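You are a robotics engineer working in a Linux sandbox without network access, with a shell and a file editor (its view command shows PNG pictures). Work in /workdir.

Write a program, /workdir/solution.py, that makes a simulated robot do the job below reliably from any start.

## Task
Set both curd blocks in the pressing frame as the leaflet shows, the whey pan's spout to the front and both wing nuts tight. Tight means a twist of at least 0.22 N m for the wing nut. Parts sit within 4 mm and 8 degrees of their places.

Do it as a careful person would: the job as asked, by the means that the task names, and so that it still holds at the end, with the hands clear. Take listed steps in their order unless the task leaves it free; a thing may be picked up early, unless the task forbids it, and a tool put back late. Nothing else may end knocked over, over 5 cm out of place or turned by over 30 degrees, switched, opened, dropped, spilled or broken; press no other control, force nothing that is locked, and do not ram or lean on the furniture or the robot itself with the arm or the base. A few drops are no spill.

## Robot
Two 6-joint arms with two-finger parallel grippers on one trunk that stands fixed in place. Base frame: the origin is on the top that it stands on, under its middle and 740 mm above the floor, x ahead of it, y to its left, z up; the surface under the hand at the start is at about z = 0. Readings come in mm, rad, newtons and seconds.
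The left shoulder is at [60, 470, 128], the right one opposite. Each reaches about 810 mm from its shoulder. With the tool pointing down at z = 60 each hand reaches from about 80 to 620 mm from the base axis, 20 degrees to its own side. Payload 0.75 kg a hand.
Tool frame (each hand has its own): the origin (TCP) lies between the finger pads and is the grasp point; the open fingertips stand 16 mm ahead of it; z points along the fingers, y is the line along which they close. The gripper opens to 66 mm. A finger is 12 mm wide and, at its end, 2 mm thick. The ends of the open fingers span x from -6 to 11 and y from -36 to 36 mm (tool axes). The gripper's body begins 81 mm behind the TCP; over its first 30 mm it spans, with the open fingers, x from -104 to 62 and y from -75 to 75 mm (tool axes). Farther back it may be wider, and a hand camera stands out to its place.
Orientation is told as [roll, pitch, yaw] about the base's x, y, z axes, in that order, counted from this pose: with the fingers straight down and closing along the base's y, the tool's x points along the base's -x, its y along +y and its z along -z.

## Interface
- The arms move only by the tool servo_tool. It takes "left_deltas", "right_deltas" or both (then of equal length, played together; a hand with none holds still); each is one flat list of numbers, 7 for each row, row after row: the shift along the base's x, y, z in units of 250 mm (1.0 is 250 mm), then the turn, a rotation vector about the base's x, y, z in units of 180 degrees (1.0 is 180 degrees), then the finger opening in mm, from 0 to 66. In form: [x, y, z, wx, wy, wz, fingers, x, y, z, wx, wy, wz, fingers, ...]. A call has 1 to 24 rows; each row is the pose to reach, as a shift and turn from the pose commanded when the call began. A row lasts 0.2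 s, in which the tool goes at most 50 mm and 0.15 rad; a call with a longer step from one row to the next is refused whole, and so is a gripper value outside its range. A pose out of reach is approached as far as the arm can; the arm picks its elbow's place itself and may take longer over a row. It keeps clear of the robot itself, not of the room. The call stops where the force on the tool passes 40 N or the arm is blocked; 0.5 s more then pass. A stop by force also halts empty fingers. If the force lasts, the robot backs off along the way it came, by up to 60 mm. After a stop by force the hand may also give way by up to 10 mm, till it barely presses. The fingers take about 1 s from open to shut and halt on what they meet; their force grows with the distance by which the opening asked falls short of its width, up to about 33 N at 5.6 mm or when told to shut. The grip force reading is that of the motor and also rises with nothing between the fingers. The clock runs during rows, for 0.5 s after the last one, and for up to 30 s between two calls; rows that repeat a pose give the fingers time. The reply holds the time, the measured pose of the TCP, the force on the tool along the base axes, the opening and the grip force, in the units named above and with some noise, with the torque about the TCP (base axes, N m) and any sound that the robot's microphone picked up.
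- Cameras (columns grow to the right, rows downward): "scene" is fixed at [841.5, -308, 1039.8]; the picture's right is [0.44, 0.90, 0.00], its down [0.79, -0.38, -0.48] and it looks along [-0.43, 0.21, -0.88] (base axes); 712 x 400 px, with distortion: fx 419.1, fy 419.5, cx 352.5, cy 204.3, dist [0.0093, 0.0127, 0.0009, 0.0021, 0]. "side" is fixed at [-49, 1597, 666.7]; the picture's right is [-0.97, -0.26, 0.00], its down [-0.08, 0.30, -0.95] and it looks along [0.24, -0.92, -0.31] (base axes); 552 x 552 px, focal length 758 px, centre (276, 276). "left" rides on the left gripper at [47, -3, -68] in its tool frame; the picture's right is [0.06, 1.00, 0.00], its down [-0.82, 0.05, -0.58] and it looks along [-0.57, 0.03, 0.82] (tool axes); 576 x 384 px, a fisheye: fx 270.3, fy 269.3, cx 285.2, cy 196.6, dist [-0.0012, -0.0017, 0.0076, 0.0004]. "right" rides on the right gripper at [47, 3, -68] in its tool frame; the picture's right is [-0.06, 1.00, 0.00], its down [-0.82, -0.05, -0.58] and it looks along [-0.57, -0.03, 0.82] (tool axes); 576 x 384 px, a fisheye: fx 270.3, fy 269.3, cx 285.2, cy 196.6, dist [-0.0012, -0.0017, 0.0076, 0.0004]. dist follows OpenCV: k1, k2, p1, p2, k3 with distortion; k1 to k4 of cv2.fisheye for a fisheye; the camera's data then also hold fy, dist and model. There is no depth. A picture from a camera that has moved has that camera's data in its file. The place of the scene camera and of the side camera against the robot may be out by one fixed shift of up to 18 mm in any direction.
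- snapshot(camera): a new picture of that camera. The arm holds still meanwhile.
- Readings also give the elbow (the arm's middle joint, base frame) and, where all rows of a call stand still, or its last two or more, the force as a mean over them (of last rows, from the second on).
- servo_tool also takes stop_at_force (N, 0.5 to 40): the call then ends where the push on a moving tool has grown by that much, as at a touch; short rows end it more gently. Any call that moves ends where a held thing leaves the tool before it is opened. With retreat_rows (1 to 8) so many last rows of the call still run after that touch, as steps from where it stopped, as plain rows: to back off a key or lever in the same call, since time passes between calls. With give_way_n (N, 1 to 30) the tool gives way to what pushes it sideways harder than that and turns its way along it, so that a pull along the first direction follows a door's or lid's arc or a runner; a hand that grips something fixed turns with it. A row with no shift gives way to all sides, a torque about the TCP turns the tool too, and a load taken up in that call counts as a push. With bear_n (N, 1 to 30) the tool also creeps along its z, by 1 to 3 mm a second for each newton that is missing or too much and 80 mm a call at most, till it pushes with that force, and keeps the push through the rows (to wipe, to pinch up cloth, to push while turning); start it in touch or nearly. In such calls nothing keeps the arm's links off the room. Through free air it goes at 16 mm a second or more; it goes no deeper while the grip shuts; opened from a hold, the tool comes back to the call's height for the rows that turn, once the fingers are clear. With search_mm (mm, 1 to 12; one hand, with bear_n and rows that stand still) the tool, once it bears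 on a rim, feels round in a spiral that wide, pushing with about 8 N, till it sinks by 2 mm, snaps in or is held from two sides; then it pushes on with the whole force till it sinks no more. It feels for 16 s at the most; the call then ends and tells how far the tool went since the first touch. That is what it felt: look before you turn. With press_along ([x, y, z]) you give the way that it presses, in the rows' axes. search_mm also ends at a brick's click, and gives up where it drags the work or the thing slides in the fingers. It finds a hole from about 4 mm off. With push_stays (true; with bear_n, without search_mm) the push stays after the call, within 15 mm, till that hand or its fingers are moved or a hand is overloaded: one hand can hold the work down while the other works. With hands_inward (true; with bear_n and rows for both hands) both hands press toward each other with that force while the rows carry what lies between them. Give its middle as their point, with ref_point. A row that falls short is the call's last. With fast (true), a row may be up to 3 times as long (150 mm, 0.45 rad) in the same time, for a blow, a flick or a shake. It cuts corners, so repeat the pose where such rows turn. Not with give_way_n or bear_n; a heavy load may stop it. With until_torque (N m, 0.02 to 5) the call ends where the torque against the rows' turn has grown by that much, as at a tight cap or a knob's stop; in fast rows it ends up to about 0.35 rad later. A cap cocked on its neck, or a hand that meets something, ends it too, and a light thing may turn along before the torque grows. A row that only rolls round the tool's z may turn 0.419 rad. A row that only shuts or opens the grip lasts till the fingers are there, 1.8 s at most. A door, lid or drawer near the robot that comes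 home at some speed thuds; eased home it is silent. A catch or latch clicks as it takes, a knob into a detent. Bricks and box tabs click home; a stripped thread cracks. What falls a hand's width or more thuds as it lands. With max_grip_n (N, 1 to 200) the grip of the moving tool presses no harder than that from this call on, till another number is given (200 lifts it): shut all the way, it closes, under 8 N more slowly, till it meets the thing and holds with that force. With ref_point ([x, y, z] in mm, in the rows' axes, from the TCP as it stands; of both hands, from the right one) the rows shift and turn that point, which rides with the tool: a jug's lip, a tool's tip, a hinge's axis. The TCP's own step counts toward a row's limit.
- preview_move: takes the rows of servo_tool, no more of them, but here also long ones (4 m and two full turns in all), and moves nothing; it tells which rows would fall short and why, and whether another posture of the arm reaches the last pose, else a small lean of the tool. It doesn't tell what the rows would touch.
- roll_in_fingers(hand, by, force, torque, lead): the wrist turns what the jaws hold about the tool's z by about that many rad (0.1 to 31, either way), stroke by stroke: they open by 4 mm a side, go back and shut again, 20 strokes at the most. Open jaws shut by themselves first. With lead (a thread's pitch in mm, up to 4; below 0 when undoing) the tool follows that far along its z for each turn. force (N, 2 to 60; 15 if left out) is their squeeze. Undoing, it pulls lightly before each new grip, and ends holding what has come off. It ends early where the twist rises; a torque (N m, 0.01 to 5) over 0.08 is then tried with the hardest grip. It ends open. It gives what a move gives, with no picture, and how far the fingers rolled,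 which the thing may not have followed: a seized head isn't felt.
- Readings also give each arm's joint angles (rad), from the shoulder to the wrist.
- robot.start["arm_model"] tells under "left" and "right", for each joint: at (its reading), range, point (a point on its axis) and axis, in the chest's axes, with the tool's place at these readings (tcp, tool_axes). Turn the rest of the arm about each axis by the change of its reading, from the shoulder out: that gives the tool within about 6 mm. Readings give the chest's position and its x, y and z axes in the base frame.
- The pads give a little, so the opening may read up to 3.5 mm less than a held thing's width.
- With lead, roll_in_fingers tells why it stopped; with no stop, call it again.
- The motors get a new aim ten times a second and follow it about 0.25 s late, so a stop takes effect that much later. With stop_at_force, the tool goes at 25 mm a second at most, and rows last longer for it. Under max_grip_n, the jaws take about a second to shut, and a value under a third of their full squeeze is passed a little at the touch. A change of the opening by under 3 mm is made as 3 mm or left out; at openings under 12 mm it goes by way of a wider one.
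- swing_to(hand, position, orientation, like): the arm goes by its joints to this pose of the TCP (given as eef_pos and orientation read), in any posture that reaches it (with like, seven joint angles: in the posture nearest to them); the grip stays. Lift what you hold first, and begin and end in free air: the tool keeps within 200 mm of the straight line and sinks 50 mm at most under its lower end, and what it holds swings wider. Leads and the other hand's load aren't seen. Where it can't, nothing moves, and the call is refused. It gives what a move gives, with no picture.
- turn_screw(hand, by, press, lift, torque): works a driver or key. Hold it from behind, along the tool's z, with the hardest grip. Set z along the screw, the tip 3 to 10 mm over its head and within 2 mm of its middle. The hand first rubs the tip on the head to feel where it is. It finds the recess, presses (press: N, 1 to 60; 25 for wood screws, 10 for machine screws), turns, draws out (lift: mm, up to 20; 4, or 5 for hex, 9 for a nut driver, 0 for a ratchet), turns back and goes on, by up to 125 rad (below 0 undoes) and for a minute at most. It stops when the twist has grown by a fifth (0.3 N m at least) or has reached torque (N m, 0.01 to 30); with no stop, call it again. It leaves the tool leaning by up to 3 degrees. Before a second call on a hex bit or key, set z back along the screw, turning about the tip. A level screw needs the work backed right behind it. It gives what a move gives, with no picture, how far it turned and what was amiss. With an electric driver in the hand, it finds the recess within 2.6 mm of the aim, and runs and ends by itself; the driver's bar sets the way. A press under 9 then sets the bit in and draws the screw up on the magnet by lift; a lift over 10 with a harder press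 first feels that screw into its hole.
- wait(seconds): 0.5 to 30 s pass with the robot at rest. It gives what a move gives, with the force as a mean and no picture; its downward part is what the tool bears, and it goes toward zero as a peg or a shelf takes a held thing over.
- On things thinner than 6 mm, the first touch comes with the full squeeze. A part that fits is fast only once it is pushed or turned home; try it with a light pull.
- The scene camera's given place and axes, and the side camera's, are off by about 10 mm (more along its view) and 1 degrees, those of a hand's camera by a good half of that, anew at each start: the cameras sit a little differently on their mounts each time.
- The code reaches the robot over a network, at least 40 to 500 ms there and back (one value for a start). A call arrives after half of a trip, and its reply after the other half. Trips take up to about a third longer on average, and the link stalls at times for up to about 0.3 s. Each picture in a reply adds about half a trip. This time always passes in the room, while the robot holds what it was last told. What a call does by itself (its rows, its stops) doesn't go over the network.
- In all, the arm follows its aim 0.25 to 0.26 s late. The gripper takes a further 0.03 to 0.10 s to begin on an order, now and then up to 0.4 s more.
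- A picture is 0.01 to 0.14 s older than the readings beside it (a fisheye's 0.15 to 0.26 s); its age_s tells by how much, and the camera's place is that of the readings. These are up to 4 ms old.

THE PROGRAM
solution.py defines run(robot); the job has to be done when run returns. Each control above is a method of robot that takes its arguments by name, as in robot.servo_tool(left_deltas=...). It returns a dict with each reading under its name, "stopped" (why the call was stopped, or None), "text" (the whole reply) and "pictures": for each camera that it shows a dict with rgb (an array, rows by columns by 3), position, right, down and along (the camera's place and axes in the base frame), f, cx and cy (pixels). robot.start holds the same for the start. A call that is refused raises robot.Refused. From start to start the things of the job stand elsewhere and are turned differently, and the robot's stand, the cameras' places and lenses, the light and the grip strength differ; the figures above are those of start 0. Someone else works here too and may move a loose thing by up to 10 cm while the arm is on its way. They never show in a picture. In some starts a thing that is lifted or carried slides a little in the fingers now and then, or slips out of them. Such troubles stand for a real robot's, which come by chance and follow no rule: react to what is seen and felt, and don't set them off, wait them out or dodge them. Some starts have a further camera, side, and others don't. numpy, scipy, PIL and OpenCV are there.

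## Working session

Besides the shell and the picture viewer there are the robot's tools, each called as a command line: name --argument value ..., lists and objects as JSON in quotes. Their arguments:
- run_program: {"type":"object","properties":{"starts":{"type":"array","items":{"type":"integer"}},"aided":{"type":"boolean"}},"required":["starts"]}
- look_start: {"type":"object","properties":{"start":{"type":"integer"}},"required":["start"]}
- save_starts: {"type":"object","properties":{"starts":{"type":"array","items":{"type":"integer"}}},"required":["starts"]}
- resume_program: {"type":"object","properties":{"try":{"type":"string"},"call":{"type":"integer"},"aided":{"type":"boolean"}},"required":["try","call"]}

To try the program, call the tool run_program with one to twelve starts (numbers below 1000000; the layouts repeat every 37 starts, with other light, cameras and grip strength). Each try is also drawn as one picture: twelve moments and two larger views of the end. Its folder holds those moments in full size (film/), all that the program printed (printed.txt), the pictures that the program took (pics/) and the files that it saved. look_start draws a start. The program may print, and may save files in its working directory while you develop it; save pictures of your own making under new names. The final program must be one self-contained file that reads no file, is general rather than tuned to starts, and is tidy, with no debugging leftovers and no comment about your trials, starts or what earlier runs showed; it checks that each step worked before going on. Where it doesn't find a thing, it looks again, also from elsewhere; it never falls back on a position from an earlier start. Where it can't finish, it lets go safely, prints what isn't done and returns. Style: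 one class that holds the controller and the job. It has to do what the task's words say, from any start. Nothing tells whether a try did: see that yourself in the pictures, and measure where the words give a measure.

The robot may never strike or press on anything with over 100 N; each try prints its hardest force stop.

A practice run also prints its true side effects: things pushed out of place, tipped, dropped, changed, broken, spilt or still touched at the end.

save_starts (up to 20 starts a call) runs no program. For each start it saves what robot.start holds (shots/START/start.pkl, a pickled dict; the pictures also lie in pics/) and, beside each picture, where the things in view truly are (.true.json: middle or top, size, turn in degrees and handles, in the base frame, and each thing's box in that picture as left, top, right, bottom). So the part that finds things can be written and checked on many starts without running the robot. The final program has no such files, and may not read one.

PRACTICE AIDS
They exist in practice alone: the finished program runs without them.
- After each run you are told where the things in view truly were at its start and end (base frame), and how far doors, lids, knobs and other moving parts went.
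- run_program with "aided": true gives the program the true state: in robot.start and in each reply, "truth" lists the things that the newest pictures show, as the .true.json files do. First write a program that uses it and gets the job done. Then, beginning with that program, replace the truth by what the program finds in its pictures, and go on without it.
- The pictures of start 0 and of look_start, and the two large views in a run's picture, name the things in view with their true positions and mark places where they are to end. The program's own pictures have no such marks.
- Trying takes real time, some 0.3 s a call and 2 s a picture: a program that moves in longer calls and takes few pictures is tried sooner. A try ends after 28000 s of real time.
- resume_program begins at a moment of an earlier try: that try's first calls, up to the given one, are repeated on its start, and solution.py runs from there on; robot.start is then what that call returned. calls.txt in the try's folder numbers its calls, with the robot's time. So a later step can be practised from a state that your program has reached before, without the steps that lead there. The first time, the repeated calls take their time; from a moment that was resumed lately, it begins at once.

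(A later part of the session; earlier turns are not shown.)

```bash
cd /workdir; ls; ls src dev; wc -l src/*; cat src/1_helpers.py
```

```text
dev
pics
runs
shots
solution.py
src
start0
tmp
dev:
armerr.py
ba.py
base.py
build.py
common.py
ex1.py
ex2.py
ex3.py
ex4.py
fing.py
fit0.py
fric.py
geo.py
gmm.py
kin0.py
lab.py
lay.py
rec.py
sheet.py
sol.py
t1.py
t2.py
t3.py
t4.py
t5.py
t6.py
t7.py
t8.py
t9.py
tile.py
viz.py

src:
1_helpers.py
2_models.py
3_sight.py
4_motion.py
8_job.py
9_run.py
  237 src/1_helpers.py
  240 src/2_models.py
  363 src/3_sight.py
   70 src/4_motion.py
   17 src/8_job.py
    4 src/9_run.py
  931 total
"""Sets two curd blocks in the cheese pressing frame, as its leaflet shows.

The hand cameras match the outlines of the parts against solid models. One Kalman filter
holds the poses of all parts together with the errors of the arms and of the camera mounts.
Each part is taken with a grip planned against those models, lined up over its seat by sight,
lowered, let go and checked. Lengths are in mm, angles in rad.
"""
import itertools
from types import SimpleNamespace as Record

import cv2
import numpy as np
from scipy.spatial import ConvexHull
from scipy.spatial.transform import Rotation

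# ---------------------------------------------------------------- rigid motions

X_AXIS, Y_AXIS, Z_AXIS = np.eye(3)


def pose(position=(0, 0, 0), rotation=np.eye(3)):
    result = np.eye(4)
    result[:3, :3], result[:3, 3] = rotation, position
    return result


def shift(x=0.0, y=0.0, z=0.0):
    return pose((x, y, z))


def turn(axis, angle=1.0):
    return pose(rotation=cv2.Rodrigues(np.asarray(axis, float) * angle)[0])


def inverse(frame):
    return pose(-frame[:3, 3] @ frame[:3, :3], frame[:3, :3].T)


def carry(frame, points):
    return points @ frame[:3, :3].T + frame[:3, 3]


def nudged(frame, change):
    """The frame shifted by change[:3] and turned about its own origin by change[3:]."""
    return pose(frame[:3, 3] + change[:3], turn(change[3:])[:3, :3] @ frame[:3, :3])


def difference(goal, frame):
    """The change that nudges frame onto goal."""
    spin = Rotation.from_matrix(goal[:3, :3] @ frame[:3, :3].T).as_rotvec()
    return np.r_[goal[:3, 3] - frame[:3, 3], spin]


def cross_matrix(v):
    return np.array([[0, -v[2], v[1]], [v[2], 0, -v[0]], [-v[1], v[0], 0]])


def unit(v):
    return v / (np.linalg.norm(v, axis=-1, keepdims=True) + 1e-12)


def heading(frame):
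    return np.arctan2(frame[1, 0] - frame[0, 1], frame[0, 0] + frame[1, 1])


def lean(frame):
    return np.arccos(np.clip(frame[2, 2], -1, 1))


def wrapped(angle, period=2 * np.pi):
    return (angle + period / 2) % period - period / 2


# ---------------------------------------------------------------- solids

TABLE, WOOD, STEEL, BLUE, WHITE, CREAM, RED, BLACK, BRASS, SHINY, OTHER = range(11)


def bounded(points, **fields):
    middle = (points.min(0) + points.max(0)) / 2
    size = np.linalg.norm(points - middle, axis=1).max()
    return Record(points=points, middle=middle, size=size, **fields)


def hull(points, material):
    """A convex solid, with its faces as planes and its edges with the two faces at each."""
    points = np.array(points, float)
    shell = ConvexHull(points)
    ends, faces = [], []
    for i, neighbours in enumerate(shell.neighbors):
        for corner, j in enumerate(neighbours):
            if j > i and shell.equations[i, :3] @ shell.equations[j, :3] < 0.9999:
                ends.append(points[np.delete(shell.simplices[i], corner)])
                faces.append(shell.equations[[i, j]])
    return bounded(points, material=material, radius=None, ends=np.array(ends),
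                   faces=np.array(faces), planes=np.unique(shell.equations.round(6), axis=0))


def box(xs, ys, zs, material, bevel=0.0):
    corners = np.array(list(itertools.product(xs, ys, zs)), float)
    inward = np.sign(corners.mean(0) - corners) * bevel
    return hull(np.vstack([corners + inward * keep for keep in 1 - np.eye(3)]), material)


def tube(radius, zs, material, bore=0.0, at=(0, 0)):
    """An upright cylinder, hollow if it has a bore."""
    angles = np.arange(12) * np.pi / 6
    rim = at + radius * np.c_[np.cos(angles), np.sin(angles)]
    points = np.vstack([np.c_[rim, np.full(12, z)] for z in zs])
    return bounded(points, material=material, radius=radius, bore=bore, zs=zs,
                   at=np.array(at, float))


def chamfered(radius, zs, material, bevel, at=(0, 0)):
    return [tube(radius, (zs[0] + bevel, zs[1] - bevel), material, at=at),
            tube(radius - bevel, zs, material, at=at)]


def shape(solids, **fields):
    return bounded(np.vstack([solid.points for solid in solids]), solids=solids, **fields)


def circle_span(radius, start, rays):
    a, b = (rays[:, :2] ** 2).sum(1) + 1e-12, rays[:, :2] @ start
    square = b * b - a * (start @ start - radius ** 2)
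    root = np.sqrt(np.maximum(square, 0))
    return np.where(square > 0, (-b - root) / a, 1e9), np.where(square > 0, (root - b) / a, -1e9)


def ray_span(solid, eye, rays):
    """Where each ray enters and leaves the solid; it misses if it leaves first."""
    if solid.radius is None:
        slope = rays @ solid.planes[:, :3].T + 1e-12
        reach = -(solid.planes[:, :3] @ eye + solid.planes[:, 3]) / slope
        return np.where(slope < 0, reach, -1e9).max(1), np.where(slope > 0, reach, 1e9).min(1)
    caps = (np.array(solid.zs)[:, None] - eye[2]) / (rays[:, 2] + 1e-12)
    enter, leave = circle_span(solid.radius, eye[:2] - solid.at, rays)
    enter, leave = np.maximum(enter, caps.min(0)), np.minimum(leave, caps.max(0))
    if solid.bore:
        near, far = circle_span(solid.bore, eye[:2] - solid.at, rays)
        enter = np.where((near <= enter) & (enter <= far), far, enter)
    return enter, leave


def aimed_at(ball, eye, rays):
    way = ball.middle - eye
    square = way @ way - ball.size ** 2
    return np.nonzero(rays @ way > (np.sqrt(square) if square > 0 else -1e9))[0]


def cast(eye, rays, bodies):
    """For each ray the material that it meets first, and which of the (shape, pose) bodies."""
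    depth = eye[2] / np.maximum(-rays[:, 2], 1e-6)
    material, owner = np.full(len(rays), TABLE), np.full(len(rays), -1)
    for number, (form, frame) in enumerate(bodies):
        start, ways = carry(inverse(frame), eye), rays @ frame[:3, :3]
        near = aimed_at(form, start, ways)
        ways = ways[near]
        for solid in form.solids if len(near) else ():
            some = aimed_at(solid, start, ways)
            if len(some):
                enter, leave = ray_span(solid, start, ways[some])
                hit = (0 < enter) & (enter < leave) & (enter < depth[near[some]])
                which = near[some[hit]]
                depth[which], material[which], owner[which] = enter[hit], solid.material, number
    return material, owner


def silhouette(solid, eye, spacing):
    """Points on the solid's outline as seen from eye, with tangents and outward directions."""
    pieces, lines = [], []
    if solid.radius is None:
        front = solid.faces[..., :3] @ eye + solid.faces[..., 3] > 0
        edge = front[:, 0] != front[:, 1]
        lines = list(zip(solid.ends[edge], solid.faces[edge, :, :3].sum(1)))
    else:
        for radius, sign in ((solid.radius, 1), (solid.bore, -1))[:2 if solid.bore else 1]:
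            angles = np.linspace(0, 2 * np.pi, max(8, int(6.3 * radius / spacing)), False)
            out = np.c_[np.cos(angles), np.sin(angles), 0 * angles]
            for z, cap in zip(solid.zs, (-Z_AXIS, Z_AXIS)):
                points = np.r_[solid.at, z] + radius * out
                edge = (sign * ((eye - points) * out).sum(1) > 0) != ((eye - points) @ cap > 0)
                along = out[edge][:, [1, 0, 2]] * (-1, 1, 0)
                pieces.append(np.c_[points[edge], along, sign * out[edge] + cap])
        way = eye[:2] - solid.at
        for side in (-1, 1) if np.hypot(*way) > solid.radius else ():
            angle = np.arctan2(way[1], way[0]) + side * np.arccos(solid.radius / np.hypot(*way))
            out = np.array([np.cos(angle), np.sin(angle), 0])
            lines.append((np.array([(*solid.at, z) for z in solid.zs]) + solid.radius * out, out))
    for (first, last), out in lines:
        length = np.linalg.norm(last - first)
        count = int(length / spacing + 0.6)
        piece = np.empty((count, 9))
        piece[:, :3] = first + (last - first) * (np.arange(count)[:, None] + 0.5) / max(count, 1)
        piece[:, 3:6], piece[:, 6:] = (last - first) / length, out
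        pieces.append(piece)
    return np.vstack(pieces + [np.empty((0, 9))])


def solid_distance(solid, points):
    """How far the points are outside the solid; a little too small beside its corners."""
    if solid.radius is None:
        return (points @ solid.planes[:, :3].T + solid.planes[:, 3]).max(1)
    radial = np.hypot(points[:, 0] - solid.at[0], points[:, 1] - solid.at[1])
    side = np.maximum(radial - solid.radius, solid.bore - radial if solid.bore else -1e9)
    return np.maximum(side, np.maximum(solid.zs[0] - points[:, 2], points[:, 2] - solid.zs[1]))


def clearance(points, bodies, enough):
    """The least distance of the points from the (shape, pose) bodies, at most enough."""
    low, high = points.min(0), points.max(0)
    for form, frame in bodies:
        middle = carry(frame, form.middle)
        if np.linalg.norm(middle - np.clip(middle, low, high)) > form.size + enough:
            continue
        local = carry(inverse(frame), points)
        gap = np.maximum(form.points.min(0) - local, local - form.points.max(0)).max(1)
        local = local[gap < enough + 2]
        for solid in form.solids if len(local) else ():
            enough = min(enough, solid_distance(solid, local).min())
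    return enough


def skin(solids, spacing):
    """Points spread over the surfaces of the solids."""
    points = []
    for solid in solids:
        low, high = solid.points.min(0), solid.points.max(0)
        axes = [np.linspace(a, b, int((b - a) / spacing) + 2) for a, b in zip(low, high)]
        grid = np.stack(np.meshgrid(*axes), -1).reshape(-1, 3)
        depth = solid_distance(solid, grid)
        points += [grid[(depth < 0.01) & (depth > -spacing * 0.7)], solid.points]
        for first, last in solid.ends if solid.radius is None else ():
            points.append(np.linspace(first, last, int(np.linalg.norm(last - first) / spacing) + 2))
    return np.unique(np.vstack(points).round(1), axis=0)
```

```bash
cd /workdir; cat src/2_models.py
```

```text
# ---------------------------------------------------------------- the things on the table

SIDES = (-1, 1)
STUD_Y, SHOULDER_Z, STUD_TOP = 108.0, 137.0, 167.0
RING_Y = 48.0
WING = ((9, 3), (20, 8), (25, 18), (23, 25), (16, 24), (9, 12))

# Each part has its origin under its middle, with y along its length. Its outline repeats after
# a turn by period, which is 0 for round parts.
SHAPES = {
    'frame': shape(
        [box((-60, 60), (-135, 135), (0, 20), WOOD, 2)]
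        + [tube(radius, zs, SHINY, at=(0, side * STUD_Y)) for side in SIDES
           for radius, zs in ((8, (20, SHOULDER_Z)), (5, (SHOULDER_Z, STUD_TOP)))]
        + [tube(3, (20, 29), SHINY, at=(a * x, b * y))
           for x, y in ((46, 60), (24, 94)) for a in SIDES for b in SIDES],
        count=1, period=np.pi),
    'leaflet': shape(
        [hull([(x, side * 210, z) for side in SIDES
               for x, z in ((-96, 0), (-93, 0), (39, 265), (42, 264))], WHITE),
         hull([(x, side * 130, z) for side in SIDES
               for x, z in ((-90, 0), (20, 200), (96, 0))], OTHER)],
        count=1, period=2 * np.pi),
    'pan': shape(
        [box((-39, 39), (-87, 87), (0, 2), STEEL), box((39, 41), (-89, 89), (0, 18), STEEL),
         box((-75, -39), (-9, 9), (0, 2), STEEL)]
        + [box(xs, (side * y0, side * y1), (0, top), STEEL) for side in SIDES
           for xs, y0, y1, top in (((-39, 39), 87, 89, 18), ((-41, -39), 9, 89, 18),
                                   ((-75, -41), 9, 11, 11))],
        count=1, period=2 * np.pi),
    'bar': shape(
        [box((-18, 18), (-128, 128), (0, 18), WOOD, 1)]
        + [tube(6, (-0.05, 18.05), OTHER, at=(0, side * STUD_Y)) for side in SIDES],
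        count=1, period=np.pi),
    'guide': shape(
        [tube(37, (0, 9), BLUE, 31, (0, side * RING_Y)) for side in SIDES]
        + [box((-12, 12), (-16, 16), (0, 9), BLUE), box((-15, 15), (-5.3, 5.3), (9, 30), BLUE)],
        count=1, period=np.pi),
    'mould': shape([tube(29.5, (0, 66), WHITE, 27), tube(27, (0, 3), WHITE)], count=2, period=0),
    'curd': shape(chamfered(24.5, (0, 46), CREAM, 2), count=2, period=0),
    'follower': shape([tube(25, (0, 12), BLUE)] + chamfered(9.5, (9, 36), BLUE, 1),
                      count=2, period=0),
    'spring': shape([tube(14, (0, 40), RED, 11)], count=2, period=0),
    'pad': shape([tube(17, (8.5, 18), BLACK), tube(10, (0, 8.5), BLACK)], count=2, period=0),
    'nut': shape(
        [tube(10, (0, 12.7), BRASS, 4.7)]
        + [hull([(x, side * y, z) for x in (-2.5, 2.5) for y, z in WING], BRASS) for side in SIDES],
        count=2, period=np.pi),
}
TABLE_TOP = ((-40, -650), (780, 650))

# ---------------------------------------------------------------- the robot

SHOULDERS = {'left': (60, 470, 128), 'right': (60, -470, 128)}
JOINT_SIGNS = {'left': (-1, 1, 1, -1, 1, -1), 'right': (1, 1, 1, 1, 1, 1)}
LINKS = ((0, 0, 0), (0, 0, 0), (59.55, 0, 300), (0, 0, 300), (0, 0, 0), (0, 0, 0))
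JOINT_AXES = (Z_AXIS, Y_AXIS, Y_AXIS, Z_AXIS, Y_AXIS, Z_AXIS)
WRIST_TO_TOOL = 199.8
JOINT_RANGE = np.array([(-2.6, 2.6), (-1.7, 1.2), (0.42, 3.0), (-1.3, 1.3), (0.35, 2.16),
                        (-3.0, 3.0)])
DOWNWARD = turn(Y_AXIS, np.pi)
FULL_OPENING = 66.0
FIXTURES = shape([tube(40, (0, 80), OTHER, at=(20, 0)), tube(22, (80, 900), OTHER, at=(20, 0))]
                 + [tube(radius, (0, top), OTHER, at=SHOULDERS[side][:2]) for side in SHOULDERS
                    for radius, top in ((100, 12), (65, 170))])

# The fingers, with y counted outward from the gripping face, and the rest of the hand.
FINGER_SECTIONS = ((16, -1, 9.2, 0, 1.5), (-30, -16.6, 18.2, 4, 20.7), (-50, -25, 26, 5, 30))
FINGERS = {side: shape(
    [hull([(x, side * y, z) for z, x0, x1, y0, y1 in FINGER_SECTIONS
           for x in (x0, x1) for y in (y0, y1)], OTHER),
     box((-26, 28), (side * 1, side * 32), (-76, -44), OTHER, 4)]) for side in SIDES}
FINGER_EDGES = (((-0.8, -0.2, 15.6), (9.2, 0, 16), 1, 8),
                ((-0.8, -0.2, 15.6), (-16.6, 3.96, -30), -1, 24),
                ((9.2, 0.28, 16), (15.5, 14.6, -16.2), 1, 18))
PALM = shape([box(*spans, OTHER) for spans in (
    ((-112, -55), (-27, 27), (-145, -98)), ((-55, -30), (-20, 20), (-142, -120)),
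    ((-30, 30), (-20, 20), (-145, -75)), ((-24, 24), (-77, 77), (-103, -74)),
    ((30, 70), (-14, 14), (-102, -70)), ((-36, 36), (-36, 36), (-236, -145)))])
FINGER_SKINS = {side: skin(FINGERS[side].solids, 7) for side in SIDES}
PALM_SKIN = skin(PALM.solids, 14)
FOREARM_SKIN = skin([box((-28, 28), (-32, 32), (-300, 0), OTHER)], 28)


def chain(side, joints):
    """The frame of each link, and last that of the tool."""
    frames = [pose(SHOULDERS[side])]
    for link, axis, angle in zip(LINKS, JOINT_AXES, joints):
        frames.append(frames[-1] @ pose(link) @ turn(axis, angle))
    return frames[1:] + [frames[-1] @ shift(z=WRIST_TO_TOOL)]


def joint_twists(frames):
    """What a turn of each joint does to the tool, as columns (motion at the origin, turn)."""
    axes = np.array([frame[:3, :3] @ axis for frame, axis in zip(frames, JOINT_AXES)])
    return np.c_[np.cross([frame[:3, 3] for frame in frames[:6]], axes), axes].T


def solve_joints(side, tool):
    """The joint angles for a pose of the tool, with the arm stretched if it is out of reach."""
    wrist = tool[:3, 3] - WRIST_TO_TOOL * tool[:3, 2] - SHOULDERS[side]
    upper, fore = np.hypot(LINKS[2][0], LINKS[2][2]), LINKS[3][2]
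    kink, waist = np.arctan2(LINKS[2][0], LINKS[2][2]), np.arctan2(wrist[1], wrist[0])
    bend = np.arccos(np.clip((wrist @ wrist - upper ** 2 - fore ** 2) / (2 * upper * fore), -1, 1))
    pitch = (np.arctan2(np.hypot(wrist[0], wrist[1]), wrist[2])
             - np.arctan2(fore * np.sin(bend), upper + fore * np.cos(bend)))
    rest = (turn(Z_AXIS, waist) @ turn(Y_AXIS, pitch + bend)).T @ tool
    return np.array([waist, pitch - kink, bend + kink, np.arctan2(rest[1, 2], rest[0, 2]),
                     lean(rest), np.arctan2(rest[2, 1], -rest[2, 0])])


def lead_bounds(side, joints):
    """How far each motor's aim must lie from its joint for friction to let it turn either way."""
    wrist = chain(side, joints)[4][:2, 3] - SHOULDERS[side][:2]
    load = max(np.linalg.norm(wrist), 230) / 380
    friction = np.array([3, 15 * load, 5, 2.5, 2.5, 2.5]) * 0.9e-3
    sag = np.array([0, -13 * load, -7, 0, 0, 0]) * 1e-3
    return sag - friction, sag + friction


def within_range(joints, margin=0.0):
    return bool(np.all((joints > JOINT_RANGE[:, 0] + margin)
                       & (joints < JOINT_RANGE[:, 1] - margin)))


# ---------------------------------------------------------------- pictures

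# Material, then mean and spread of log brightness, log red/green and log blue/green,
# all counted from the colour of the table.
COLOURS = (
    (TABLE, (0, 0, 0), (.35, .04, .05)),
    (WOOD, (.15, .34, -.2), (.3, .08, .15)),
    (WOOD, (.45, .24, -.12), (.15, .06, .08)),
    (STEEL, (-.15, .15, .14), (.35, .04, .06)),
    (BLUE, (-.3, -.4, .68), (.35, .25, .2)),
    (WHITE, (.3, .15, .1), (.2, .04, .05)),
    (CREAM, (.35, .17, -.02), (.2, .04, .08)),
    (RED, (-.5, 1.3, 0), (.4, .35, .25)),
    (BLACK, (-1.1, .15, .15), (.35, .1, .1)),
    (BRASS, (-.7, .42, -1.3), (.5, .15, .4)),
)
IMAGE_CIRCLE = 281
CELL = 4


def project(lens, points):
    """The fisheye's pixels for points in the camera's axes."""
    radial = np.hypot(points[..., 0], points[..., 1]) + 1e-9
    angle = np.arctan2(radial, points[..., 2])
    square = np.minimum(angle ** 2, 2.0)
    scale = angle * (1 + square * np.polyval(lens['dist'][3::-1], square)) / radial
    return points[..., :2] * scale[..., None] * (lens['f'], lens['fy']) + (lens['cx'], lens['cy'])


def pixel_rays(lens, pixels):
    focal = np.array([lens['f'], lens['fy']])
    plane = (pixels - (lens['cx'], lens['cy'])) / focal
    for _ in range(3):
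        angle = np.linalg.norm(plane, axis=-1, keepdims=True) + 1e-9
        rays = np.concatenate([plane * np.sin(angle) / angle, np.cos(angle)], -1)
        plane = plane + (pixels - project(lens, rays)) / focal
    return rays


def camera_frame(picture):
    left, _, right = np.linalg.svd(np.array([picture[k] for k in ('right', 'down', 'along')]).T)
    return pose(picture['position'], left @ right)


def colour_features(rgb):
    logs = np.log(cv2.GaussianBlur(rgb.astype(np.float32), (0, 0), 0.7) + 4)
    return np.dstack([logs.mean(2), logs[..., 0] - logs[..., 1], logs[..., 2] - logs[..., 1]])


def material_chances(features):
    """For each pixel the chance of each material."""
    chances = np.zeros((OTHER + 1,) + features.shape[:2], np.float32)
    for material, mean, spread in COLOURS:
        square = np.square((features - np.float32(mean)) / np.float32(spread)).sum(2)
        chances[material] += 1 / np.square(np.square(1 + square / 5)) / np.prod(spread)
    chances /= chances.sum(0) + 0.02
    chances[SHINY] = 0.5 * (1 - chances[TABLE] - chances[WOOD])
    return chances


def chance_at(shot, materials, pixels):
    column, row = np.rint(np.moveaxis(pixels, -1, 0)).astype(int)
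    height, width = shot.image.shape[:2]
    return shot.chances[materials, np.clip(row, 0, height - 1), np.clip(column, 0, width - 1)]


def in_view(shot, pixels):
    """Which pixels lie in the picture and are not covered by the fingers."""
    column, row = (np.moveaxis(pixels, -1, 0) // CELL).astype(int)
    height, width = shot.open.shape
    return shot.open[np.clip(row, 0, height - 1), np.clip(column, 0, width - 1)]


def sharp_edges(shot, pixels, normals):
    """How far along each normal the nearest steep change of colour lies, to a part of a pixel."""
    steps = np.arange(-3.5, 3.6, 0.5)
    where = (pixels[:, None] + normals[:, None] * steps[:, None]).astype(np.float32)
    colours = cv2.remap(shot.image, where, None, cv2.INTER_LINEAR, borderMode=cv2.BORDER_REPLICATE)
    change = unit(colours[:, 11] - colours[:, 3])
    slope = ((colours[:, 2:] - colours[:, :-2]) * change[:, None]).sum(2)
    peak = slope[:, 3:10].argmax(1) + 3
    window = peak[:, None] + np.arange(-3, 4)
    slope = np.take_along_axis(slope, window, 1)
    weight = np.maximum(slope - 0.5 * slope[:, 3:4], 0) + 1e-6
    return (weight * steps[window + 1]).sum(1) / weight.sum(1)


def match_edges(shot, outline, reach):
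    """Seeks, along each normal of the outline, the step from its inner to its outer material."""
    steps = np.arange(-reach - 3, reach + 4)
    where = outline.pixels[:, None] + outline.normals[:, None] * steps[:, None]
    sign = chance_at(shot, outline.inner[:, None], where)
    sign = sign - chance_at(shot, outline.outer[:, None], where)
    band = sign[:, :-2] + sign[:, 1:-1] + sign[:, 2:]
    score, steps = (band[:, :-4] - band[:, 4:]) / 6, steps[3:-3]
    best = (score * np.exp(-0.25 * (steps / reach) ** 2)).argmax(1)
    outline.score = score[np.arange(len(best)), best]
    rough = outline.pixels + outline.normals * steps[best, None]
    outline.found = rough + outline.normals * sharp_edges(shot, rough, outline.normals)[:, None]


def best_shift(shot, outline, reach):
    """The shift of the outline in the picture that fits best, and the mean fit there."""
    pick = slice(None, None, len(outline.pixels) // 150 + 1)
    steps = np.arange(-reach, reach + 1, 2)
    shifts = np.stack(np.meshgrid(steps, steps), -1).reshape(-1, 2)
    score = 0
    for side in SIDES:
        where = (outline.pixels + 3 * side * outline.normals)[pick, None] + shifts
        sign = chance_at(shot, outline.outer[pick, None], where)
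        sign = sign - chance_at(shot, outline.inner[pick, None], where)
        score = score + side * (sign * in_view(shot, where)).mean(0) / 4
    return shifts[score.argmax()], score.max()
```

```bash
cd /workdir; cat src/3_sight.py
```

```text
# ---------------------------------------------------------------- the controller

JOINT_ERROR = np.array([0.03, 0.02, 0.02, 0.06, 0.06, 0.06])
JOINT_SLACK = np.array([0.0015, 0.0015, 0.0015, 0.004, 0.004, 0.004])
MOUNT_ERROR = np.array([3.5, 3.5, 6.5, 0.006, 0.006, 0.006])


class CurdPress:
    """Sees, plans, moves the arms and does the job."""

    def __init__(self, robot):
        self.robot = robot
        blocks = (slice(first, first + 6) for first in itertools.count(0, 6))
        self.things = [Record(kind=kind, shape=form, block=next(blocks), base=None, parent=None)
                       for kind, form in SHAPES.items() for _ in range(form.count)]
        self.frame, self.leaflet = self.things[:2]
        self.arms = [Record(kind='arm', side=side, offset=next(blocks), slack=next(blocks),
                            camera=Record(kind='camera', block=next(blocks)), joints=None,
                            table_colour=None, fingers=FULL_OPENING)
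                     for side in SHOULDERS]
        size = next(blocks).start
        self.state, self.doubt = np.zeros(size), np.zeros((size, size))
        self.take_readings(robot.start)
        for arm in self.arms:
            picture = robot.start['pictures'][arm.side]
            height, width = picture['rgb'].shape[:2]
            cells = np.stack(np.mgrid[:height:CELL, :width:CELL][::-1], -1) + (CELL - 1) / 2
            arm.rays = pixel_rays(picture, cells).reshape(-1, 3)
            arm.lit = np.linalg.norm(cells - (width / 2, height / 2), axis=2) < IMAGE_CIRCLE
            arm.mount = inverse(arm.reading) @ camera_frame(picture)
            axes = np.kron(np.eye(2), arm.mount[:3, :3])
            self.admit(arm.camera, arm.mount, arm, axes * MOUNT_ERROR)
            self.doubt[arm.offset, arm.offset] = np.diag(JOINT_ERROR ** 2)
            self.doubt[arm.slack, arm.slack] = np.diag(JOINT_SLACK ** 2)
            arm.lead = np.mean(lead_bounds(arm.side, arm.joints), 0)

    # ------------------------------------------------------------ the estimate

    def take_readings(self, reply):
        for arm in self.arms:
            joints = np.delete(reply[arm.side + '_joint angles'], 2) * JOINT_SIGNS[arm.side]
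            if arm.joints is not None:
                self.loosen_arm(arm, np.abs(joints - arm.joints).sum())
            rotation = Rotation.from_euler('xyz', reply[arm.side + '_orientation']).as_matrix()
            arm.reading = pose(reply[arm.side + '_eef_pos'], rotation) @ DOWNWARD
            arm.joints, arm.opening = joints, reply[arm.side + '_grip_width']
            arm.force = np.array(reply[arm.side + '_wrist_force'])
            arm.torque = np.array(reply[arm.side + '_torque'])

    def loosen_arm(self, arm, travel):
        """The play of the joints is forgotten as the arm moves."""
        kept = np.exp(-travel)
        self.state[arm.slack] *= kept
        self.doubt[arm.slack] *= kept
        self.doubt[:, arm.slack] *= kept
        self.doubt[arm.slack, arm.slack] += np.diag(JOINT_SLACK ** 2 * (1 - kept ** 2))

    def admit(self, thing, base, parent, spread):
        """Starts the estimate of a thing anew, at the pose base in its parent's axes."""
        thing.base, thing.parent = base, parent
        self.state[thing.block] = self.doubt[thing.block] = self.doubt[:, thing.block] = 0
        self.loosen(thing, spread)

    def loosen(self, thing, spread):
        """Adds doubt: six standard deviations, or a matrix with one likely change a column."""
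        spread = np.diag(spread) if np.ndim(spread) == 1 else spread
        self.doubt[thing.block, thing.block] += spread @ spread.T

    def forget(self, thing):
        self.admit(thing, None, None, np.zeros(6))

    def known(self):
        return [thing for thing in self.things if thing.base is not None]

    def joint_errors(self, arm):
        return self.state[arm.offset] + self.state[arm.slack]

    def pose_of(self, item):
        """The true pose of a tool, a camera or a thing."""
        if item is None:
            return np.eye(4)
        if item.kind == 'arm':
            rest = inverse(chain(item.side, item.joints)[-1]) @ item.reading
            return chain(item.side, item.joints + self.joint_errors(item))[-1] @ rest
        return self.pose_of(item.parent) @ self.local_pose(item)

    def local_pose(self, thing):
        return nudged(thing.base, self.state[thing.block])

    def influence(self, item):
        """How each number of the state moves the item, as (motion at the origin, turn)."""
        result = np.zeros((6, len(self.state)))
        if item is not None and item.kind == 'arm':
            frames = chain(item.side, item.joints + self.joint_errors(item))
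            result[:, item.offset] = result[:, item.slack] = joint_twists(frames)
        elif item is not None:
            result, parent = self.influence(item.parent), self.pose_of(item.parent)
            block = np.kron(np.eye(2), parent[:3, :3])
            block[:3, 3:] = cross_matrix(carry(parent, self.local_pose(item)[:3, 3])) @ block[3:, 3:]
            result[:, item.block] = block
        return result

    def bodies(self, without=()):
        return [(thing.shape, self.pose_of(thing)) for thing in self.known()
                if not any(thing is other for other in without)] + [(FIXTURES, np.eye(4))]

    # ------------------------------------------------------------ sight

    def take_picture(self, arm):
        picture = self.robot.snapshot(camera=arm.side)['pictures'][arm.side]
        arm.reading = camera_frame(picture) @ inverse(arm.mount)
        self.loosen_arm(arm, 0.03)
        shot = Record(arm=arm, lens=picture, image=picture['rgb'].astype(np.float32))
        self.mask_fingers(shot)
        features = colour_features(picture['rgb'])
        cells = features[CELL // 2::CELL, CELL // 2::CELL][shot.open]
        green = cells[(cells[:, 0] > 4) & (cells[:, 1] < -0.05) & (cells[:, 1] > -0.4)
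                      & (cells[:, 2] < -0.04) & (cells[:, 2] > -0.5)]
        if len(green) > 150 or arm.table_colour is None:
            arm.table_colour = np.median(green if len(green) else cells, 0)
        shot.chances = material_chances(features - arm.table_colour)
        return shot

    def cell_owners(self, shot, bodies):
        camera = self.pose_of(shot.arm.camera)
        owner = cast(camera[:3, 3], shot.arm.rays @ camera[:3, :3].T, bodies)[1]
        return owner.reshape(shot.arm.lit.shape)

    def mask_fingers(self, shot):
        tool, half = self.pose_of(shot.arm), shot.arm.opening / 2
        fingers = [(FINGERS[side], tool @ shift(y=side * half)) for side in SIDES]
        free = (self.cell_owners(shot, fingers) < 0) & shot.arm.lit
        shot.open = cv2.erode(free.astype(np.uint8), np.ones((3, 3)), borderValue=0) > 0

    def trace(self, shot, item, samples):
        """An outline in the picture from rows of point, tangent and outward direction."""
        view = inverse(self.pose_of(shot.arm.camera)) @ self.pose_of(item)
        points = samples[:, :3]
        pixels, along, out = (project(shot.lens, carry(view, points + 0.1 * way))
                              for way in (0, samples[:, 3:6], samples[:, 6:9]))
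        normals = unit(along - pixels)[:, ::-1] * (1, -1)
        normals *= np.sign(((out - pixels) * normals).sum(1))[:, None]
        return Record(item=item, points=points, pixels=pixels, normals=normals,
                      inner=samples[:, 9].astype(int), outer=np.full(len(points), TABLE))

    @staticmethod
    def select(outline, keep):
        for name in ('points', 'pixels', 'normals', 'inner', 'outer'):
            setattr(outline, name, getattr(outline, name)[keep])

    def finger_outline(self, shot):
        rows = []
        for side, (first, last, outward, count) in itertools.product(SIDES, FINGER_EDGES):
            along = unit(np.subtract(last, first))
            out = unit(np.cross(along, np.subtract(first, shot.arm.mount[:3, 3]))) * outward
            for point in np.linspace(first, last, count + 2)[1:-1] + (0, shot.arm.opening / 2, 0):
                rows.append(np.r_[np.r_[point, along, out] * np.tile((1, side, 1), 3), BLACK])
        return self.trace(shot, shot.arm, np.array(rows))

    def outlines(self, shot, items):
        """The outlines that the items should show, each point with the materials beside it."""
        if items[0] is shot.arm:
            return [self.finger_outline(shot)]
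        camera, result = self.pose_of(shot.arm.camera), []
        for thing in items:
            eye = carry(inverse(self.pose_of(thing)), camera[:3, 3])
            spacing = max(np.linalg.norm(eye - thing.shape.middle), 70) * 4 / shot.lens['f']
            pieces = [(silhouette(solid, eye, spacing), solid.material)
                      for solid in thing.shape.solids if solid.material != OTHER]
            outline = self.trace(shot, thing, np.vstack(
                [np.c_[piece, np.full(len(piece), material)] for piece, material in pieces]))
            seen = in_view(shot, outline.pixels)
            outline.share = seen.mean()
            self.select(outline, seen)
            result.append(outline)
        where = np.vstack([o.pixels[:, None] + o.normals[:, None] * [[-2.2], [-.8], [.8], [2.2]]
                           for o in result])
        rays = pixel_rays(shot.lens, where).reshape(-1, 3) @ camera[:3, :3].T
        cuts = np.cumsum([len(outline.points) for outline in result])[:-1]
        materials, owners = (np.split(a.reshape(-1, 4), cuts)
                             for a in cast(camera[:3, 3], rays, self.bodies()))
        numbers = [id(thing) for thing in self.known()]
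        for outline, material, owner in zip(result, materials, owners):
            outline.outer = material[:, 3]
            self.select(outline, (owner[:, 1] == numbers.index(id(outline.item)))
                        & (material[:, 0] == outline.inner) & (material[:, 1] == outline.inner)
                        & (material[:, 2] == material[:, 3]) & (material[:, 3] != outline.inner))
        return [outline for outline in result if len(outline.points) >= 6]

    def linearise(self, shot, outline):
        """The outline's pixels now, how they change with a relative twist, and its distances."""
        camera = self.pose_of(shot.arm.camera)
        world = carry(self.pose_of(outline.item), outline.points)
        local = carry(inverse(camera), world)
        pixels = project(shot.lens, local)
        slopes = (project(shot.lens, local[:, None] + 0.01 * camera[:3, :3]) - pixels[:, None])
        slopes = slopes.transpose(0, 2, 1) * 100
        slopes = np.concatenate([slopes, np.cross(world[:, None], slopes)], 2)
        return pixels, slopes, np.linalg.norm(local, axis=1)

    def sweep(self, shot, outlines, doubt):
        """Tries a grid along the three widest directions of doubt and moves the estimate to the
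        best fit. Gives the doubt that is left and that fit, or None if there is no need."""
        camera = self.influence(shot.arm.camera)
        slopes = np.vstack([self.linearise(shot, o)[1] @ (self.influence(o.item) - camera)
                            for o in outlines])
        pick = slice(None, None, len(slopes) // 140 + 1)
        pixels, normals, inner, outer = (np.concatenate([getattr(o, name) for o in outlines])[pick]
                                         for name in ('pixels', 'normals', 'inner', 'outer'))
        slopes = slopes[pick].reshape(-1, len(self.state))
        variances, modes = np.linalg.eigh(slopes @ doubt @ slopes.T)
        peaks = np.linalg.norm(modes.reshape(len(pixels), 2, -1), axis=1).max(0)
        widths = np.sqrt(np.maximum(variances, 0)) * peaks
        top = np.argsort(-widths)[:3]
        if widths[top[0]] < 2.5:
            return None
        steps = np.maximum(widths[top] * 0.28, 3.5)
        counts = np.rint(2.8 * widths[top] / steps)
        grid = np.array(list(itertools.product(*(np.arange(-n, n + 1) for n in counts)))) * steps
        grid = grid[np.linalg.norm(grid / (widths[top] + 0.1), axis=1) < 3.5]
        moved = (grid @ (modes[:, top] / peaks[top]).T).reshape(len(grid), -1, 2) + pixels
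        score = 0
        for side in SIDES:
            where = moved + side * normals * (2.5 if side < 0 else 0.5 * steps[0] + 1)
            sign = chance_at(shot, outer, where) - chance_at(shot, inner, where)
            score = score + side * sign / 4
        if outlines[0].item is not shot.arm:
            score = score * in_view(shot, moved)
        score = score.mean(1)
        best = np.argmax(score * (1 - 0.01 * ((grid / (widths[top] + 0.1)) ** 2).sum(1)))
        rows = (modes[:, top] * peaks[top]).T @ slopes
        gain = doubt @ rows.T / (widths[top] ** 2 + (0.5 * steps) ** 2)
        self.state = self.state + gain @ grid[best] * (1 + (0.5 * steps / widths[top]).min() ** 2)
        return doubt - gain @ rows @ doubt, score[best]

    def solve(self, shot, outlines, prior, tolerance):
        """One step of the Kalman update from matched edges; gives the doubt that is left."""
        camera = self.influence(shot.arm.camera)
        information, pull = np.zeros_like(self.doubt), np.zeros_like(self.state)
        for outline in outlines:
            pixels, slopes, distances = self.linearise(shot, outline)
            miss = ((pixels - outline.found) * outline.normals).sum(1)
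            noise = np.hypot(0.6, 0.25 * shot.lens['f'] / distances)
            trust = np.clip((outline.score - 0.15) / 0.35, 0, 1)
            weight = trust / noise ** 2 / (1 + (miss / (noise * tolerance)) ** 2) ** 1.5
            weight[outline.inner == SHINY] *= 0.4
            sure = (outline.inner != SHINY) & (outline.outer != SHINY)
            outline.support = (trust * (np.abs(miss) < 2.2 * noise))[sure].sum() / max(sure.sum(), 1)
            outline.count = sure.sum()
            # A whole outline may be shifted or swollen a little by light and blur.
            rows = np.c_[(slopes * outline.normals[..., None]).sum(1), outline.normals, noise]
            square, slope = rows.T @ (rows * weight[:, None]), rows.T @ (weight * miss)
            shared = square[:6, 6:] @ np.linalg.inv(square[6:, 6:] + np.diag((12., 12., 4.)))
            square, slope = square[:6, :6] - shared @ square[6:, :6], slope[:6] - shared @ slope[6:]
            motion = self.influence(outline.item) - camera
            information += motion.T @ square @ motion
            pull += motion.T @ (square @ motion @ (self.state - prior) - slope)
        doubt = np.linalg.solve(np.eye(len(prior)) + self.doubt @ information, self.doubt)
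        self.state = prior + doubt @ pull
        return (doubt + doubt.T) / 2

    def fit(self, shot, items, least=0.4):
        """Fits the items to the picture, and keeps what those with enough support tell.
        Gives their outlines, each with its support."""
        prior, doubt = self.state.copy(), self.doubt
        outlines = self.outlines(shot, items)
        for _ in range(5):
            swept = self.sweep(shot, outlines, doubt) if outlines else None
            if swept is None:
                break
            doubt, outlines = swept[0], self.outlines(shot, items)
        for reach in (6, 3, 2):
            if reach < 6:
                outlines = self.outlines(shot, items)
            for outline in outlines:
                match_edges(shot, outline, reach)
            for tolerance in (reach * 0.8, reach * 0.6):
                self.solve(shot, outlines, prior, tolerance)
        self.solve(shot, outlines, prior, 1.2)
        self.doubt = self.solve(shot, [o for o in outlines if o.support >= least], prior, 1.2)
        return outlines

    def look(self, arm):
        """Takes a picture and updates the estimate; shot.seen tells how well each thing fits."""
        shot = self.take_picture(arm)
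        for thing in self.known():
            if thing.parent is None and thing is not self.frame:
                self.loosen(thing, (0.1, 0.1, 0, 0, 0, 0.001))
        outlines = self.fit(shot, self.known()) if self.known() else []
        shot.seen = {id(outline.item): outline for outline in outlines}
        return shot

    def calibrate_fingers(self, shot):
        """Finds where the camera sits on the hand from where the fingers show."""
        outlines = self.fit(shot, [shot.arm], 0.5)
        self.mask_fingers(shot)
        return outlines[0].support >= 0.5

    def blobs(self, shot, form):
        """Patches of the shape's material that no known thing explains, as points on the table."""
        material = form.solids[0].material
        chance = shot.chances[[WHITE, CREAM] if material in (WHITE, CREAM) else [material]].sum(0)
        chance = cv2.resize(chance, shot.open.shape[::-1], interpolation=cv2.INTER_AREA)
        taken = (self.cell_owners(shot, self.bodies()) >= 0).astype(np.uint8)
        camera = self.pose_of(shot.arm.camera)
        rays = (shot.arm.rays @ camera[:3, :3].T).reshape(*chance.shape, 3)
        depth = (camera[2, 3] - form.solids[0].middle[2]) / np.maximum(-rays[..., 2], 1e-3)
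        spots = camera[:2, 3] + rays[..., :2] * depth[..., None]
        free = ((chance > 0.4) & shot.open & (cv2.dilate(taken, np.ones((3, 3))) == 0)
                & (depth < 560 + form.size)
                & np.all((spots > TABLE_TOP[0]) & (spots < TABLE_TOP[1]), 2))
        count, labels = cv2.connectedComponents(free.astype(np.uint8))
        areas = np.bincount(labels.ravel(), ((depth * CELL / shot.lens['f']) ** 2).ravel())
        return [spots[labels == label] for label in np.argsort(-areas)
                if label and 0.15 < areas[label] / form.size ** 2 < 14][:6]

    def guesses(self, form, spots):
        """Poses in which the shape could stand on a patch."""
        middle = spots.mean(0)
        if not form.period:
            yaws = [0]
        elif form is SHAPES['leaflet']:
            yaws = [-0.3, 0, 0.3]
        elif form.size < 50:
            yaws = np.arange(0, form.period, np.pi / 6)
        else:
            axis = np.linalg.eigh(np.cov(spots.T))[1][:, 0]
            yaws = np.arctan2(axis[1], axis[0]) + np.arange(0, form.period, np.pi / 2)
        return [shift(*middle) @ turn(Z_AXIS, yaw) @ shift(*-form.middle[:2]) for yaw in yaws]

    def try_patch(self, shot, thing, spots):
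        """Takes the thing to stand on the patch if its outline fits there."""
        state, doubt = self.state.copy(), self.doubt.copy()
        width = max(0.25 * thing.shape.size, 0.5 * spots.std(0).max())
        spread = (width, width, 0.1, 0.002, 0.002, 0.15 if thing.shape.period else 0)
        ranking = []
        for guess in self.guesses(thing.shape, spots):
            self.admit(thing, guess, None, spread)
            outlines = self.outlines(shot, [thing])
            swept = self.sweep(shot, outlines, self.doubt) if outlines else None
            if swept is not None and swept[1] > 0.2:
                ranking.append((swept[1], self.pose_of(thing)))
            self.state = state.copy()
        best = None
        for _, guess in sorted(ranking, key=lambda entry: -entry[0])[:2]:
            self.admit(thing, guess, None, spread)
            for outline in self.fit(shot, [thing]):
                if (outline.share > (0.7 if thing.shape.size < 100 else 0.55) and outline.count > 12
                        and outline.support > (best[0].support if best else 0.7)):
                    best = outline, self.state, self.doubt, guess
            self.state, self.doubt = state.copy(), doubt.copy()
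        if best is None:
            self.forget(thing)
            return False
        shot.seen[id(thing)], self.state, self.doubt, thing.base = best
        return True

    def discover(self, shot):
        """Seeks in the picture the things whose places are not known."""
        for thing in self.things:
            if thing.base is None:
                any(self.try_patch(shot, thing, spots) for spots in self.blobs(shot, thing.shape))
```

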